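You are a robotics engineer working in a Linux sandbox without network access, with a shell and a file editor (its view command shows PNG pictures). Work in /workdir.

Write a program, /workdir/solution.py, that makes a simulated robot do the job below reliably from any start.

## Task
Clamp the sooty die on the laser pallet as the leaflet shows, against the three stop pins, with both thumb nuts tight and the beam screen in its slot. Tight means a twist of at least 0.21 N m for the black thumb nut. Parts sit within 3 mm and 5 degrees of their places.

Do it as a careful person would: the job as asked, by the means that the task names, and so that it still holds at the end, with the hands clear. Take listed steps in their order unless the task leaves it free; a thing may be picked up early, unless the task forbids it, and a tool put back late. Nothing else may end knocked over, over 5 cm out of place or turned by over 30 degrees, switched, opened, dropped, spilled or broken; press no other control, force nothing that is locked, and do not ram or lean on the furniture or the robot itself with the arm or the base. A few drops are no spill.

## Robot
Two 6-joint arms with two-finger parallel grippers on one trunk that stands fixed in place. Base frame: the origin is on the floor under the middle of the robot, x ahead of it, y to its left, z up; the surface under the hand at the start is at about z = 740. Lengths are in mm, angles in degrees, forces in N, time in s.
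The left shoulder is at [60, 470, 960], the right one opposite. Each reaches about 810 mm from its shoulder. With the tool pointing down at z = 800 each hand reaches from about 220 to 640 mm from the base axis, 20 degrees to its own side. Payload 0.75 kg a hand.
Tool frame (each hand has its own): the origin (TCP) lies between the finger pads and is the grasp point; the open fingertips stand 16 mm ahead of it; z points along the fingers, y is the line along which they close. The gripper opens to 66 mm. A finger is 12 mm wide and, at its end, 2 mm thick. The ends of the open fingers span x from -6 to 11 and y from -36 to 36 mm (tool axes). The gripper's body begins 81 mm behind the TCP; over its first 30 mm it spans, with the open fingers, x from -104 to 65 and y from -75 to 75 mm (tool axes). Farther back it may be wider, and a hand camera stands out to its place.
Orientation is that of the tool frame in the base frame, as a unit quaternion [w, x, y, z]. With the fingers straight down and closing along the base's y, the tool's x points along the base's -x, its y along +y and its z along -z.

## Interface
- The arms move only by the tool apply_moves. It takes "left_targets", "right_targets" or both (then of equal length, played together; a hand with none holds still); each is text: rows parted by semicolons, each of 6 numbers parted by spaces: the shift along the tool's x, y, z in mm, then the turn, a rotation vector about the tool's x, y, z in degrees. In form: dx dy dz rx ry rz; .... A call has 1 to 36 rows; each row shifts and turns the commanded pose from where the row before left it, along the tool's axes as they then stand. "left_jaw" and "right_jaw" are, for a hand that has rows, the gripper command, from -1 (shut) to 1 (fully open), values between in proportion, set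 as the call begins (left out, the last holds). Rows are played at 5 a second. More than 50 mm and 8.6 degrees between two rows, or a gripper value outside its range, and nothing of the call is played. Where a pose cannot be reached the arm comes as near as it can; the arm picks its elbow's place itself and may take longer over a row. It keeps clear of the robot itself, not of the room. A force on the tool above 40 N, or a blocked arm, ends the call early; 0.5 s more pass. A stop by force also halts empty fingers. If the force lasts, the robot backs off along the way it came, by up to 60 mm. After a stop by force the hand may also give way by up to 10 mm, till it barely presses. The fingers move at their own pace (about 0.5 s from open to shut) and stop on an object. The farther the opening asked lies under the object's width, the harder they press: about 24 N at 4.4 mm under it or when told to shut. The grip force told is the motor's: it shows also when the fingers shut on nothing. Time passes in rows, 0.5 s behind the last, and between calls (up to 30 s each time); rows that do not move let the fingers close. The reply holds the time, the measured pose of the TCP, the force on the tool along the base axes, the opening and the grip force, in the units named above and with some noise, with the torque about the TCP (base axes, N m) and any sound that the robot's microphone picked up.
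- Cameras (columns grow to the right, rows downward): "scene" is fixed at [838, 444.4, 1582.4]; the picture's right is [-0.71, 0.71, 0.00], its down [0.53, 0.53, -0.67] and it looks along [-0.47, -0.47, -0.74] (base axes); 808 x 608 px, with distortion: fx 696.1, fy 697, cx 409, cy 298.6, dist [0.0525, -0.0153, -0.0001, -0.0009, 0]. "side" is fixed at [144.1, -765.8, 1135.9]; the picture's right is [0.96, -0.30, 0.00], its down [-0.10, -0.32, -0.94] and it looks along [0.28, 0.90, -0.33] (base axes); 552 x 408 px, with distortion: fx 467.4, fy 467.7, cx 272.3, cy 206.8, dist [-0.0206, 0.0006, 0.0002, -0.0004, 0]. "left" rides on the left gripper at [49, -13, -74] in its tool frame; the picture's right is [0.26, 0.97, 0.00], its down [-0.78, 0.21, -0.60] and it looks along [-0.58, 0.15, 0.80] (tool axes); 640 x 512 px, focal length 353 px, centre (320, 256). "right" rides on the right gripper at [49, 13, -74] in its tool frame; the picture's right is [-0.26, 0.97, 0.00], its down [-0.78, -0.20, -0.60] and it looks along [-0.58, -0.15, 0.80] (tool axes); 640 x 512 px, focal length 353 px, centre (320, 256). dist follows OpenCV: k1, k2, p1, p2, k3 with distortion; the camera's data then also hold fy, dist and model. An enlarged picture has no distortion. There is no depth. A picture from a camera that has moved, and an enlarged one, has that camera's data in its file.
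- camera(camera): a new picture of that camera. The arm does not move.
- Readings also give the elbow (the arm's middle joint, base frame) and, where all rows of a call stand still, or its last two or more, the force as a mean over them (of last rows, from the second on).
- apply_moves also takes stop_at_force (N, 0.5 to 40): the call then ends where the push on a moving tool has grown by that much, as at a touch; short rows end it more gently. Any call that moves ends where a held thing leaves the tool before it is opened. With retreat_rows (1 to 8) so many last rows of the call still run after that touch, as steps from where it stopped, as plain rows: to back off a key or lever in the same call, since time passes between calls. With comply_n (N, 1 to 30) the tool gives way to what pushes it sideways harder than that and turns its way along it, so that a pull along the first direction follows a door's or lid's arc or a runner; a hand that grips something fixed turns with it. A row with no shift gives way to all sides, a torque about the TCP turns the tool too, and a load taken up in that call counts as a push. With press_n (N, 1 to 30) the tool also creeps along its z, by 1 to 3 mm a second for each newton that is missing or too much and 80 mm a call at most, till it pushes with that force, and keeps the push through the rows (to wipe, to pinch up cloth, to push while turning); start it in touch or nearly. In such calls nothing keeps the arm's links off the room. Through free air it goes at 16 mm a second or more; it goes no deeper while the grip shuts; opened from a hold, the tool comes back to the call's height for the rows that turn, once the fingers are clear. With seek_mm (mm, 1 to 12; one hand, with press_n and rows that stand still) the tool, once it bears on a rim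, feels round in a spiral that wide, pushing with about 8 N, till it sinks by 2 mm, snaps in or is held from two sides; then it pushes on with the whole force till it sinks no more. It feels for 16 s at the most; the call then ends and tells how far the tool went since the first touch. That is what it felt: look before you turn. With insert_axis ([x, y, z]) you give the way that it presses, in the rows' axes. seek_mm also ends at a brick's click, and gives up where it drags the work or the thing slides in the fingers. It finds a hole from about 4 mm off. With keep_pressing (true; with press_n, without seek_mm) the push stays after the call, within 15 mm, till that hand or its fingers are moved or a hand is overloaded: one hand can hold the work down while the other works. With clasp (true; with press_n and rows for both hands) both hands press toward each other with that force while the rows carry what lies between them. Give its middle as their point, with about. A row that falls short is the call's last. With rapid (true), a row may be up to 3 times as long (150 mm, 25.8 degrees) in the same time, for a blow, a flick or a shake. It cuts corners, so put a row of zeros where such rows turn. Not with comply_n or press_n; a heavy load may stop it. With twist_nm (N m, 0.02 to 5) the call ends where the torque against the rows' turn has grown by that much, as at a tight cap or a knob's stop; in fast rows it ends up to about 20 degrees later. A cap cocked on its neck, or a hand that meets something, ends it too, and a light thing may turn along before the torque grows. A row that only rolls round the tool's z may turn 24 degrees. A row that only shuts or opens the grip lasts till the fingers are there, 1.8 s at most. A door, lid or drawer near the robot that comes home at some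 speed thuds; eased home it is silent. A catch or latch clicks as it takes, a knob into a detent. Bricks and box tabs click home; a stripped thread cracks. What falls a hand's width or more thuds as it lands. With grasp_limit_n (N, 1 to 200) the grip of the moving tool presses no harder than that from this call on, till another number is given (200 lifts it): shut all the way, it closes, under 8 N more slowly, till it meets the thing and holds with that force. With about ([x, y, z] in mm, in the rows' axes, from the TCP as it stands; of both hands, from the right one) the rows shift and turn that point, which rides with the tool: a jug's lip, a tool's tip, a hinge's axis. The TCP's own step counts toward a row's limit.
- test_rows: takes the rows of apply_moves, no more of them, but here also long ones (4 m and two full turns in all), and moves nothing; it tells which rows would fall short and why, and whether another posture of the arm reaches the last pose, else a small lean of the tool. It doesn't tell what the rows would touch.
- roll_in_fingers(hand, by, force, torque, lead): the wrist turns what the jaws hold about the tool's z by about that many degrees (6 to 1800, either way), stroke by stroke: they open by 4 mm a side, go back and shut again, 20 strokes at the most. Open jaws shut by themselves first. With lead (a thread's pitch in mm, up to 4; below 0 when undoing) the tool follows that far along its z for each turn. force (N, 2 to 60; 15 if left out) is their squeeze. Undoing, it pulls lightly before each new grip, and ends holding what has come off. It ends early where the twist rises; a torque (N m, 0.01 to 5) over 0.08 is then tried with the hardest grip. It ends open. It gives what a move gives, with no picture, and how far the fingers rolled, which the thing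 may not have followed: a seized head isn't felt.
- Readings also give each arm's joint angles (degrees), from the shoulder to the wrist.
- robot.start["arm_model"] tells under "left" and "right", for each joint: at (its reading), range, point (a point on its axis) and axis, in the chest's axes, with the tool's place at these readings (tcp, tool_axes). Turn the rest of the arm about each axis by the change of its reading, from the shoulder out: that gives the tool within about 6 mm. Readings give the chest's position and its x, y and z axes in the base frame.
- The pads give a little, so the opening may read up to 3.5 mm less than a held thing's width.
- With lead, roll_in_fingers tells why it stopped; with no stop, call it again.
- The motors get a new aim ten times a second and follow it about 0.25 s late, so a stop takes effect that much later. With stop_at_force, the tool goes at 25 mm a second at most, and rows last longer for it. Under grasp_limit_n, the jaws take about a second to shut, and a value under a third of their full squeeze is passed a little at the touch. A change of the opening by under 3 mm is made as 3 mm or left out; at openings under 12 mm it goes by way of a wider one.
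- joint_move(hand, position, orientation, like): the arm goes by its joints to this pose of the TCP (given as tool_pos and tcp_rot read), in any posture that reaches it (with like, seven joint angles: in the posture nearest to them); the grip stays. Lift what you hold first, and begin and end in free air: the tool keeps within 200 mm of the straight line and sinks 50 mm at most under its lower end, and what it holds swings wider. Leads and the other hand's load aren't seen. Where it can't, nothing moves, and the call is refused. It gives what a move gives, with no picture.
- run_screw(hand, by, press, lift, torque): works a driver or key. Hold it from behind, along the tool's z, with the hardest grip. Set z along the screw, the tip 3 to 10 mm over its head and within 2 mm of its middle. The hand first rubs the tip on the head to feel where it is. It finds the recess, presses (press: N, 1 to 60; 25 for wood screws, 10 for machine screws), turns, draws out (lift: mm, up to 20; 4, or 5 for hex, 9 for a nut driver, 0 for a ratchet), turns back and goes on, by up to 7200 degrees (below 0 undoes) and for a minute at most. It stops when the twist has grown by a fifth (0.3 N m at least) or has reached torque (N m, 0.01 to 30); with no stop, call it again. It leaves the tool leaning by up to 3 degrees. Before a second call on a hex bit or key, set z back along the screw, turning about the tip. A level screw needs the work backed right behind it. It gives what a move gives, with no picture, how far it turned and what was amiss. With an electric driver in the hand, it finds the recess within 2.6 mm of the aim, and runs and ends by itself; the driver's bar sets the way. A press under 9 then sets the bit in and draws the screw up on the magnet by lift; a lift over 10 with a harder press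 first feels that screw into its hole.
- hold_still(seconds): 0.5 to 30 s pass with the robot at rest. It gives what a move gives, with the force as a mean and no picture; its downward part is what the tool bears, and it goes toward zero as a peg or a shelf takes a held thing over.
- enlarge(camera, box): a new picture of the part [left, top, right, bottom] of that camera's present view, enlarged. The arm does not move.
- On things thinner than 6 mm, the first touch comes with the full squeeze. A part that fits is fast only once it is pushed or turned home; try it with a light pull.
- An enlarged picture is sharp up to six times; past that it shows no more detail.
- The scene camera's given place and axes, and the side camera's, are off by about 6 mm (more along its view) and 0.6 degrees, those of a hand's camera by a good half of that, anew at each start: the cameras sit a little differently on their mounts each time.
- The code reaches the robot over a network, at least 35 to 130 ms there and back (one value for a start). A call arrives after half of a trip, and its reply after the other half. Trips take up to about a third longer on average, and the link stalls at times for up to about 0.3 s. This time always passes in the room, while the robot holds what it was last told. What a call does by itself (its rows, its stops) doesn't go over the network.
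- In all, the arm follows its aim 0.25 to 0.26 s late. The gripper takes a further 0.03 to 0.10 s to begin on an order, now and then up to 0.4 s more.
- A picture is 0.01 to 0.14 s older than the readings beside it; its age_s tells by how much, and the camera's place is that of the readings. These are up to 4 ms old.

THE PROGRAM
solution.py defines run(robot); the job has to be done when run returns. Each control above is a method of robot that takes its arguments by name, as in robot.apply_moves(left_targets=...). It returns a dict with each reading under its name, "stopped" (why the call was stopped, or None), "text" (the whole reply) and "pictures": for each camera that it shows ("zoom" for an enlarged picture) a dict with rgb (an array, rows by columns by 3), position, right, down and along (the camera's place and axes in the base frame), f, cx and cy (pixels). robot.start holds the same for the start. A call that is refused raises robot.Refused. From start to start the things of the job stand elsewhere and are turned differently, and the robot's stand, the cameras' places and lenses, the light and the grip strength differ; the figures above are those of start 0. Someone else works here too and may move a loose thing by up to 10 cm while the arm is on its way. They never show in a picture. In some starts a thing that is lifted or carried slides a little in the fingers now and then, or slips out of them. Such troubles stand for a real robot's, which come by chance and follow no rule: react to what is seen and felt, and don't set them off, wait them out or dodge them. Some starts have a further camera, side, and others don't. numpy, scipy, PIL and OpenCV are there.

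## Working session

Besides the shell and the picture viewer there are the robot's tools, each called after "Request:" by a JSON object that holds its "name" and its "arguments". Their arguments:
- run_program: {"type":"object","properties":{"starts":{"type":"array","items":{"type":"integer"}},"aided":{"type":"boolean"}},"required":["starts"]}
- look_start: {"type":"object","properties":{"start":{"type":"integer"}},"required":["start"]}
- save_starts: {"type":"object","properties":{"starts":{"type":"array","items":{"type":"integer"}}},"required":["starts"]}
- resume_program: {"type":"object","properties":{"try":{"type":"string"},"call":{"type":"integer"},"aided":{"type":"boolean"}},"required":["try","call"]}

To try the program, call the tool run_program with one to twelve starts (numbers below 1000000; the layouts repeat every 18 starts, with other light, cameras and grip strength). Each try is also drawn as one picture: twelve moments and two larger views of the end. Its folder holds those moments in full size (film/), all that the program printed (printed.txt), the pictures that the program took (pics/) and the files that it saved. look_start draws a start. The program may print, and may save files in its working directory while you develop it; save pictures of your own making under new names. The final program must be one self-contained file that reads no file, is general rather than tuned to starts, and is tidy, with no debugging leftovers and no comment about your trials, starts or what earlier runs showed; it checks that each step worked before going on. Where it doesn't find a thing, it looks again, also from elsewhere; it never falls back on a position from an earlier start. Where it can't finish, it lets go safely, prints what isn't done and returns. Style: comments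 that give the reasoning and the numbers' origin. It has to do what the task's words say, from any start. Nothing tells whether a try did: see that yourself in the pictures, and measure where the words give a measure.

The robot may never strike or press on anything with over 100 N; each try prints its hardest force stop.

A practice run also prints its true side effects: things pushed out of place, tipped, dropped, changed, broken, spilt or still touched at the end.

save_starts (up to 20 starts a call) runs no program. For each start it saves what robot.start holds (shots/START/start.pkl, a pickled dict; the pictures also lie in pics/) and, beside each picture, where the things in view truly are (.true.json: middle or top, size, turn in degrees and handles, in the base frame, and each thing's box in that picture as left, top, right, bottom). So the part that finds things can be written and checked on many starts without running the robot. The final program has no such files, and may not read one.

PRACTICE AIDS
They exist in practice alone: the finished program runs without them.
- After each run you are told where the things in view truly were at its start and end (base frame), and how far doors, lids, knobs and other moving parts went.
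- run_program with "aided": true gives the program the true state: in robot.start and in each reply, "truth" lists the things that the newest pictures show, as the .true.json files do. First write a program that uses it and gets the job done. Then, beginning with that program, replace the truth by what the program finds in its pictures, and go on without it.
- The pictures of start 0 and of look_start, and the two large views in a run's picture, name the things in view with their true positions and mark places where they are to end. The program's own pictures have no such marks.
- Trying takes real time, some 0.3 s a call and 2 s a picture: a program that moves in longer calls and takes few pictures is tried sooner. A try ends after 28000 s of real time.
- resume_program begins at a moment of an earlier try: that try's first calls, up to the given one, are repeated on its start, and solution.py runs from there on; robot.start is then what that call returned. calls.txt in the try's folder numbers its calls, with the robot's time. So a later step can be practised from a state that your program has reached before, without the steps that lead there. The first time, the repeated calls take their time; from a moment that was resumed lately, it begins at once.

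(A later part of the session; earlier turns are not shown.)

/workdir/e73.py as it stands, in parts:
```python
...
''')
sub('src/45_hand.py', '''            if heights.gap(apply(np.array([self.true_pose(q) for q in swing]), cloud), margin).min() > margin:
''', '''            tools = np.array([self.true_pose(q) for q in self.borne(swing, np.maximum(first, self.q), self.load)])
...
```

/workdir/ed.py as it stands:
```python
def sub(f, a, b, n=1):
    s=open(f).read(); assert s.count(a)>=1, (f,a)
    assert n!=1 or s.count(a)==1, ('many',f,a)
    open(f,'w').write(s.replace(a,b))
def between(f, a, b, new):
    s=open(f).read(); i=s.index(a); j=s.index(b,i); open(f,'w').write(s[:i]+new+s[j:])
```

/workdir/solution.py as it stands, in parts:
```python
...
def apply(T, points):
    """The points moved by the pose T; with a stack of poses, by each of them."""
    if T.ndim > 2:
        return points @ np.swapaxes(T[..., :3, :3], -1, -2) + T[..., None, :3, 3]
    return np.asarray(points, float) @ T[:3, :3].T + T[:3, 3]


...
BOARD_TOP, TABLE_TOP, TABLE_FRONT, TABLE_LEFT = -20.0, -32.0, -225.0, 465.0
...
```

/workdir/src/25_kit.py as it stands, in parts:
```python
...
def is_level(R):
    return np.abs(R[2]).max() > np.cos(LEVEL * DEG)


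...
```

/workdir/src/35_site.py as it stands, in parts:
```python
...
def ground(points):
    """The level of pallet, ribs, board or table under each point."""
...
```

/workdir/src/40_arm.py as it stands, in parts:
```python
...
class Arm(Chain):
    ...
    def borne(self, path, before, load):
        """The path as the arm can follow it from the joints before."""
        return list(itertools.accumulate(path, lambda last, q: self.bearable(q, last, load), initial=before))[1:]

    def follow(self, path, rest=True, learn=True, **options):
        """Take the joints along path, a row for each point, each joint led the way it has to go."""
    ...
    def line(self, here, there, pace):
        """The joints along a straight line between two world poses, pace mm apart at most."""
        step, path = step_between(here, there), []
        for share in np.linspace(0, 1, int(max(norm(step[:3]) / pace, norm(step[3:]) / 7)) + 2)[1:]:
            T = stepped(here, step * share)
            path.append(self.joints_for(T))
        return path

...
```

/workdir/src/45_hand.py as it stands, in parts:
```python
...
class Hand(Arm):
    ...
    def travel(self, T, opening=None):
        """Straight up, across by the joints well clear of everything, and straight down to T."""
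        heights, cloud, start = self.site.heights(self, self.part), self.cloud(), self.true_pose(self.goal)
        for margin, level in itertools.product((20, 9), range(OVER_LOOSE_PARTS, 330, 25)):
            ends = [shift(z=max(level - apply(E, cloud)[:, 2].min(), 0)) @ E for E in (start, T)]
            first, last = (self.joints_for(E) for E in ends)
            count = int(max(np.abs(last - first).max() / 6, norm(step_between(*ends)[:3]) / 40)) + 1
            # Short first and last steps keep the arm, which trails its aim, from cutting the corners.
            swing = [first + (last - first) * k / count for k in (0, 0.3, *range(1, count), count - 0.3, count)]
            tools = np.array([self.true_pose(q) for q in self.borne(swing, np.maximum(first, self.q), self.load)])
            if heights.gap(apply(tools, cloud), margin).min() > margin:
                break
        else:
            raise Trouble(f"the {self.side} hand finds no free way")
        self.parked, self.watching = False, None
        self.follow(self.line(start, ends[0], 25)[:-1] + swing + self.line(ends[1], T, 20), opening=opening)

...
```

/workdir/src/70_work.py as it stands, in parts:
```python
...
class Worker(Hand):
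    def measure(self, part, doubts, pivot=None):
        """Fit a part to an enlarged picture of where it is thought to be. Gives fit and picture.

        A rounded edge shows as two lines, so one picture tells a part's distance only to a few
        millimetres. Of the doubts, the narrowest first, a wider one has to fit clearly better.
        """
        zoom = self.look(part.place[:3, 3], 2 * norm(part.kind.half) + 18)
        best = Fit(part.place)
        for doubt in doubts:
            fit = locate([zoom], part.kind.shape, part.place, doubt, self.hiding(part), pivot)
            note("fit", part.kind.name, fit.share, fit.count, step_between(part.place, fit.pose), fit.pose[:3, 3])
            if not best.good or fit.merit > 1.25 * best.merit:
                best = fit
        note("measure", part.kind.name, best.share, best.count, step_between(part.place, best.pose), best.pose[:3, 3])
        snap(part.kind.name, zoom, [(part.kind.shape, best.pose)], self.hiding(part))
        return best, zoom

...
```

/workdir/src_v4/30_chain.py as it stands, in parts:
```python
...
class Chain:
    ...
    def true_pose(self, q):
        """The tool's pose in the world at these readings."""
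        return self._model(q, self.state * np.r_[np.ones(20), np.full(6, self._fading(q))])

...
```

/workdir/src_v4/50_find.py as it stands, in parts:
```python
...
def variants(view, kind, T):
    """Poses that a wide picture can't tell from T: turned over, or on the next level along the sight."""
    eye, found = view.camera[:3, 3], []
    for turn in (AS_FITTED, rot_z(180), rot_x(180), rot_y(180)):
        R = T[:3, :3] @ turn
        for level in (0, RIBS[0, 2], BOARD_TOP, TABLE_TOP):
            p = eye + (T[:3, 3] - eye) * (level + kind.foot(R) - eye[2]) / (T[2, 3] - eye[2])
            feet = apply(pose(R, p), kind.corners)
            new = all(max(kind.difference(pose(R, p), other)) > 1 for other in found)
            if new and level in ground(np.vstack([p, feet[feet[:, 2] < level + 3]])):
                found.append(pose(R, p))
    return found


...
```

```bash
cd /workdir; cat > e74.py <<'EOF'
from ed import *
sub('src/45_hand.py', '''            tools = np.array([self.true_pose(q) for q in self.borne(swing, np.maximum(first, self.q), self.load)])
''', '''            rise = self.line(start, ends[0], 25)[:-1]
            tools = np.array([self.true_pose(q) for q in self.borne(rise + swing, self.q, self.load)[len(rise):]])
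''')
sub('src/45_hand.py', "self.follow(self.line(start, ends[0], 25)[:-1] + swing + self.line(ends[1], T, 20), opening=opening)", "self.follow(rise + swing + self.line(ends[1], T, 20), opening=opening)")
EOF
python e74.py; grep -nE "MOVE|TROUBLE|PLACED|measure rest|fit rest|candidate rest" runs/019_start46/notes.txt | grep -E "rest bar" | cut -c1-200 | head -70
```

```text
24:  223   26 candidate rest bar 0.67 0.84 170 [-79.3  316.59 -21.12] [0.02 0.02 1.  ]
39:  310   36 candidate rest bar 0.71 0.78 167 [ -7.72 296.29 -10.79] [0.06 0.02 1.  ]
112:  534   69 MOVE left rest bar 6.78 the rest bar at (-100, 140) on the pallet [ -7.72 296.29  -9.23] [ 11.14  32.61  99.98   3.17  52.03 111.07] [ 37.75  29.41 106.36   0.07  45.89   6.79]
114:  546   69 fit rest bar 0.89 148 [ 0.61  0.86 -2.08 -1.33 -0.39  0.07] [ -8.83 296.66 -11.25]
115:  546   70 fit rest bar 0.93 171 [ 0.42  0.3  -2.56 -4.86  0.66  0.16] [ -8.26 296.6  -11.77]
116:  546   70 measure rest bar 0.89 148 [ 0.61  0.86 -2.08 -1.33 -0.39  0.07] [ -8.83 296.66 -11.25]
119:  551   70 fit rest bar 0.88 175 [-0.79 -0.12 -0.19 -0.02  0.74  0.17] [ -7.96 295.86  -9.81]
120:  551   70 fit rest bar 0.82 152 [ 0.7   1.39 -5.91 -0.33  1.86  0.31] [ -9.77 296.96 -15.53]
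121:  551   70 measure rest bar 0.88 175 [-0.79 -0.12 -0.19 -0.02  0.74  0.17] [ -7.96 295.86  -9.81]
127:  564   71 fit rest bar 0.85 112 [ 0.78  0.4   0.04 -0.2   0.29 -0.24] [-99.35 139.98   6.8 ]
128:  564   71 fit rest bar 0.87 114 [ 0.8   0.41 -0.01 -0.25  0.29 -0.25] [-99.32 139.98   6.74]
129:  565   72 fit rest bar 0.74 99 [ 4.79  1.14 -5.58 -2.36 -6.49 -0.92] [-95.51 138.64   1.17]
130:  565   72 measure rest bar 0.85 112 [ 0.78  0.4   0.04 -0.2   0.29 -0.24] [-99.35 139.98   6.8 ]
137:  578   72 fit rest bar 0.88 142 [-0.09 -0.36 -0.69 -1.1   0.62 -0.19] [-100.26  139.73  -10.31]
138:  579   72 fit rest bar 0.92 147 [ 0.49  0.18 -2.87  1.07 -0.47 -0.09] [-99.48 139.91 -12.49]
139:  579   72 measure rest bar 0.88 142 [-0.09 -0.36 -0.69 -1.1   0.62 -0.19] [-100.26  139.73  -10.31]
141:  579   72 PLACED rest bar None [ 0.09  0.36 -0.69  1.1  -0.62 -0.19]
318:  837  108 MOVE left rest bar 1.76 the rest bar at (0, 24) on the pallet [-79.3  316.59 -21.12] [  -2.09   24.5   123.08   34.     39.27 -121.4 ] [ 47.22  41.83  81.2  -20.39  46.8   59.06]
320:  846  109 fit rest bar 0.56 115 [-11.22   6.6    0.14  -0.09  -1.23  -0.15] [-85.98 305.41 -20.98]
321:  847  109 fit rest bar 0.49 101 [-4.7   7.2  -2.59  3.08 -2.2   0.76] [-86.54 311.94 -23.72]
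322:  847  109 measure rest bar 0.56 115 [-11.22   6.6    0.14  -0.09  -1.23  -0.15] [-85.98 305.41 -20.98]
324:  847  109 TROUBLE the rest bar lies otherwise than thought
325:  855  110 MOVE left rest bar 2.19 the rest bar at (0, 24) on the pallet [-100.26  139.73   -9.62] [ 38.88  22.77 119.11  -3.36  29.98  10.57] [44.37 44.92 72.51 -8.1  57.38 47.35]
327:  864  112 fit rest bar 0.97 179 [ 0.79  0.1  -1.41  0.36  0.04  0.52] [-99.52 139.42 -11.03]
328:  865  112 fit rest bar 0.96 175 [ 1.17  0.21 -1.97  0.62 -0.38  0.52] [-99.14 139.32 -11.59]
329:  865  112 measure rest bar 0.97 179 [ 0.79  0.1  -1.41  0.36  0.04  0.52] [-99.52 139.42 -11.03]
332:  870  113 fit rest bar 0.92 192 [-0.1  -0.3  -0.84  0.27 -0.2  -0.  ] [-99.76 139.21 -10.46]
333:  871  113 fit rest bar 0.89 183 [ 0.1  -0.25 -1.01  0.38 -0.35 -0.01] [-99.56 139.15 -10.63]
334:  871  113 measure rest bar 0.92 192 [-0.1  -0.3  -0.84  0.27 -0.2  -0.  ] [-99.76 139.21 -10.46]
339:  883  114 fit rest bar 0.96 91 [ 0.26 -0.14  0.1   0.89 -0.95 -0.22] [-0.58 22.63 41.3 ]
340:  883  114 fit rest bar 0.97 93 [ 0.32 -0.13  0.04  0.87 -1.03 -0.24] [-0.52 22.65 41.23]
341:  884  115 fit rest bar 0.97 92 [ 0.34 -0.11  0.02  0.96 -1.05 -0.22] [-0.51 22.66 41.21]
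342:  884  115 measure rest bar 0.96 91 [ 0.26 -0.14  0.1   0.89 -0.95 -0.22] [-0.58 22.63 41.3 ]
356:  913  116 fit rest bar 0.79 150 [-0.26 -0.05 -0.35  0.89  0.45 -0.73] [-0.26 23.95  5.15]
357:  914  116 fit rest bar 0.80 152 [-0.2  -0.16 -0.48  1.02  0.41 -0.64] [-0.2  23.84  5.02]
358:  914  116 measure rest bar 0.79 150 [-0.26 -0.05 -0.35  0.89  0.45 -0.73] [-0.26 23.95  5.15]
360:  914  116 PLACED rest bar the rest bar at (0, 24) on the pallet [-0.26 -0.05 -0.35  0.89  0.45 -0.73]
362:  914  117 MOVE left rest bar 2.33 the rest bar at (0, -24) on the pallet [-85.98 305.41 -20.98] [   5.78   21.98  124.17   18.13   35.38 -100.74] [47.93 52.37 57.96 -7.96 64.9  49.86]
364:  922  117 fit rest bar 0.64 127 [ 1.61 -1.54  0.78 -0.6  -0.46  0.74] [-84.43 307.01 -20.19]
365:  922  118 fit rest bar 0.79 152 [ 1.66 -1.46  4.18 -1.48  3.26  0.43] [-84.5  307.06 -16.8 ]
366:  922  118 measure rest bar 0.79 152 [ 1.66 -1.46  4.18 -1.48  3.26  0.43] [-84.5  307.06 -16.8 ]
368:  922  118 TROUBLE the rest bar lies otherwise than thought
369:  930  118 MOVE left rest bar 1.04 the rest bar at (0, -24) on the pallet [-84.5  307.06 -16.8 ] [ 17.01  22.17 121.87 -10.31  38.22 114.37] [46.71 55.05 52.63 -7.62 67.34 48.16]
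371:  937  119 fit rest bar 0.79 165 [ 7.45  2.93 -0.02  0.19  0.04  0.72] [-87.41 314.51 -17.32]
372:  938  120 fit rest bar 0.80 170 [ 7.    2.97 -0.5   0.03  1.97  1.01] [-87.43 314.03 -17.77]
373:  938  120 measure rest bar 0.79 165 [ 7.45  2.93 -0.02  0.19  0.04  0.72] [-87.41 314.51 -17.32]
375:  939  120 TROUBLE the rest bar lies otherwise than thought
376:  946  121 MOVE left rest bar 1.61 the rest bar at (0, -24) on the pallet [-87.41 314.51 -17.32] [ 16.16  22.07 122.71 -11.34  37.92 -64.87] [  46.71   55.25   52.55   -8.2    66.72 -131.57]
378:  954  122 fit rest bar 0.70 133 [-6.3  -2.78 -1.13 -0.03  0.8  -0.56] [-84.55 308.18 -18.02]
379:  954  122 fit rest bar 0.79 157 [-6.29 -1.66 -1.09  5.91  0.82 -0.74] [-85.68 308.18 -18.  ]
380:  954  122 measure rest bar 0.79 157 [-6.29 -1.66 -1.09  5.91  0.82 -0.74] [-85.68 308.18 -18.  ]
382:  955  123 TROUBLE the rest bar lies otherwise than thought
383:  962  123 MOVE left rest bar 2.13 the rest bar at (0, -24) on the pallet [-85.68 308.18 -18.  ] [  6.27  24.35 119.88  23.86  42.44  76.67] [  46.07   56.51   50.04   -8.03   67.89 -132.42]
385:  969  124 fit rest bar 0.80 124 [ 4.95  2.35 -0.43 -0.3  -0.25  0.64] [-88.03 313.11 -18.61]
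386:  969  124 fit rest bar 0.83 170 [ 4.21  1.16  7.27 -5.51 -1.98  0.4 ] [-86.22 312.92 -10.99]
387:  969  124 measure rest bar 0.83 170 [ 4.21  1.16  7.27 -5.51 -1.98  0.4 ] [-86.22 312.92 -10.99]
389:  971  125 TROUBLE the rest bar lies otherwise than thought
390:  978  126 MOVE left rest bar 1.22 the rest bar at (0, -24) on the pallet [-86.22 312.92  -9.62] [ 16.58  22.1  121.16 -13.65  41.74 116.77] [46.01 57.21 48.94 -7.46 68.79 47.47]
392:  986  127 fit rest bar 0.96 201 [ 0.74  0.76 -1.31 -0.77 -0.12 -0.03] [-86.99 313.66 -10.93]
393:  987  127 fit rest bar 0.95 202 [ 0.79  0.82 -2.07 -1.    1.57  0.15] [-87.04 313.7  -11.69]
394:  987  127 measure rest bar 0.96 201 [ 0.74  0.76 -1.31 -0.77 -0.12 -0.03] [-86.99 313.66 -10.93]
397:  991  128 fit rest bar 0.92 212 [-0.66 -0.5   0.16  0.1   0.59  0.24] [-86.49 313.    -9.46]
398:  992  128 fit rest bar 0.91 210 [-0.69 -0.51  0.2   0.09  0.66  0.26] [-86.48 312.97  -9.42]
399:  992  128 measure rest bar 0.92 212 [-0.66 -0.5   0.16  0.1   0.59  0.24] [-86.49 313.    -9.46]
407: 1007  129 fit rest bar 0.85 140 [ 0.24 -0.82  0.33  0.35  0.96  0.09] [  1.66 -23.93  44.88]
408: 1009  129 fit rest bar 0.85 139 [ 0.23 -0.82  0.35  0.35  1.    0.09] [  1.65 -23.94  44.89]
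409: 1010  130 fit rest bar 0.85 140 [ 0.23 -0.82  0.34  0.35  0.99  0.09] [  1.65 -23.93  44.89]
410: 1010  130 measure rest bar 0.85 140 [ 0.24 -0.82  0.33  0.35  0.96  0.09] [  1.66 -23.93  44.88]
424: 1042  131 fit rest bar 0.88 171 [-0.37 -0.03 -0.41  2.16 -0.36  0.61] [ -0.37 -24.03   5.09]
425: 1043  132 fit rest bar 0.88 172 [-0.36 -0.04 -0.46  2.49 -0.59  0.71] [ -0.36 -24.04   5.04]
```

```bash
cd /workdir; cat > e75.py <<'EOF'
from ed import *
sub('src/50_find.py', '''            if new and level in ground(np.vstack([p, feet[feet[:, 2] < level + 3]])):
''', '''            sunk = is_level(R) and ground((feet + p) / 2).max() > level
            if new and not sunk and level in ground(np.vstack([p, feet[feet[:, 2] < level + 3]])):
''')
EOF
python e75.py; for s in 38 39 43; do grep -nE "MOVE|TROUBLE|measure rest|candidate rest" runs/019_start$s/notes.txt | grep -E "rest bar" | cut -c1-150 | grep -B4 -A3 "otherwise"; echo; done
```

```text
249:  736   86 measure rest bar 0.91 81 [0.21 0.24 0.36 0.75 0.14 0.53] [-0.06 24.73 41.12]
263:  761   87 measure rest bar 0.85 135 [-0.3  -0.02 -0.36  2.27 -0.46  0.72] [-0.3  23.98  5.14]
267:  764   90 MOVE left rest bar 19.92 the rest bar at (-124, 230) on the pallet [-118.51  347.92  -26.12] [ 25.3   22.8  125.34   1.52  32.42 -99.17
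271:  771   91 measure rest bar 0.89 236 [-4.82 -7.77 -0.02  4.76 -0.43 -4.87] [-121.44  344.09  -33.89]
273:  771   91 TROUBLE the rest bar lies otherwise than thought
319:  852  105 candidate rest bar 0.60 0.93 190 [-118.56  348.    -27.23] [ 0.8  -0.6   0.01]
321:  856  108 MOVE left rest bar 20.28 the rest bar at (-112, 300) on the pallet [-118.56  348.    -26.12] [ 25.36  22.77 125.45   1.51  32.28 -99.05
325:  867  110 measure rest bar 0.94 189 [-1.92 -0.65 -0.61 -0.59  0.2   1.  ] [-120.2   346.85  -26.77]

236:  737   87 measure rest bar 0.82 102 [-1.39 -0.37 -0.61  0.58  0.16 -0.17] [ -0.56 -23.67  41.63]
252:  766   88 measure rest bar 0.93 188 [ 0.45 -0.01  2.45  2.25 -6.86  0.02] [  0.45 -24.01   7.95]
255:  767   89 MOVE left rest bar 0.56 the rest bar at (0, -24) on the pallet [  0.45 -24.01   7.95] [  49.82   47.98   65.47   -3.82   65.46 -128.92]
259:  775   89 measure rest bar 0.90 153 [-1.49 -0.09 -3.83  0.64  1.85 -0.34] [ -0.57 -23.95   3.98]
261:  775   90 TROUBLE the rest bar lies otherwise than thought
262:  783   90 MOVE left rest bar 1.42 the rest bar at (0, -24) on the pallet [ -0.57 -23.95   3.98] [ 52.49  45.65  71.91 -12.36  58.36  58.24] [50.1
266:  789   91 measure rest bar 0.91 145 [ 4.45  0.09 -1.55 -7.   -4.65 -0.3 ] [  4.   -23.81   2.82]
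268:  790   91 TROUBLE the rest bar lies otherwise than thought
269:  797   92 MOVE left rest bar 0.91 the rest bar at (0, -24) on the pallet [ -0.16 -24.3    9.05] [47.25 49.52 61.76  2.06 68.01 46.12] [46.46 51.9
273:  805   93 measure rest bar 0.94 162 [-0.33 -0.15  0.39 -0.03 -0.38 -0.11] [ -0.51 -24.45   9.42]
278:  810   93 measure rest bar 0.95 178 [ 0.38 -0.14 -3.52  0.27 -0.2   0.02] [  0.07 -24.62   8.21]

209:  666   68 measure rest bar 0.88 168 [-0.11 -0.04 -0.45  0.95  0.52 -0.41] [-0.11 23.96  5.05]
213:  666   68 MOVE left rest bar 1.50 the rest bar at (0, -24) on the pallet [-57.51 221.32  -9.22] [ 37.16  40.71  86.62 -11.74  70.5  141.96] [ 53.
217:  676   69 measure rest bar 0.77 159 [ 1.93  0.81 -3.32 -3.16 -0.78 -0.48] [-58.77 223.1  -12.48]
222:  681   70 measure rest bar 0.88 201 [-2.83 -0.68  3.48  0.18  0.4   0.85] [-57.76 220.37  -9.  ]
224:  681   70 TROUBLE the rest bar lies otherwise than thought
225:  688   70 MOVE left rest bar 2.03 the rest bar at (0, -24) on the pallet [-57.76 220.37  -9.62] [ 37.74  38.53  91.08 -14.82  66.27 145.77] [ 52.
229:  697   72 measure rest bar 0.87 187 [ 1.17  0.42 -0.77 -0.61  0.47 -0.13] [-58.33 221.47 -10.39]
234:  701   72 measure rest bar 0.91 261 [-0.64  0.02  0.44  0.14  0.09 -0.01] [-58.27 220.84  -9.18]
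```

```bash
cd /workdir; cat > e76.py <<'EOF'
from ed import *
sub('src/70_work.py', '''        millimetres. Of the doubts, the narrowest first, a wider one has to fit clearly better.
''', '''        millimetres. Of the doubts, the narrowest first, a wider one has to fit clearly better,
        and not by sinking the part into board or table.
''')
sub('src/70_work.py', '''            if not best.good or fit.merit > 1.25 * best.merit:
''', '''            corners = apply(fit.pose, part.kind.corners)
            sunk = corners[:, 2].min() < min(ground(corners).min(), BOARD_TOP) - 3
            if not best.good or fit.merit > 1.25 * best.merit and not sunk:
''')
EOF
python e76.py; ./mk.sh; python lint.py | grep -v "in top"; awk 'length>120' solution.py | grep -v "note(" | head; rm -rf src_v5; cp -r src src_v5
```

```text
attrs? ['BytesIO', 'Pickler', 'Unpickler', '__module__', 'apply_moves', 'cached_property', 'default_rng', 'discard', 'enlarge', 'equations', 'joint_move', 'normal', 'process_time', 'simplices', 'time', 'uniform']
unused ['__getattr__', '__str__', 'persistent_id', 'persistent_load', 'restore']
long [16, 37, 1970]
        print('%5.0f %4.0f' % (_time.time() - _T0, _time.process_time()), *[('%.2f' % x if isinstance(x, (float, np.floating)) else x) for x in a], file=f)
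    d = {k: v for k, v in globals().items() if isinstance(v, (Kind, Shape)) or isinstance(v, type) and v.__module__ == Kind.__module__}
```

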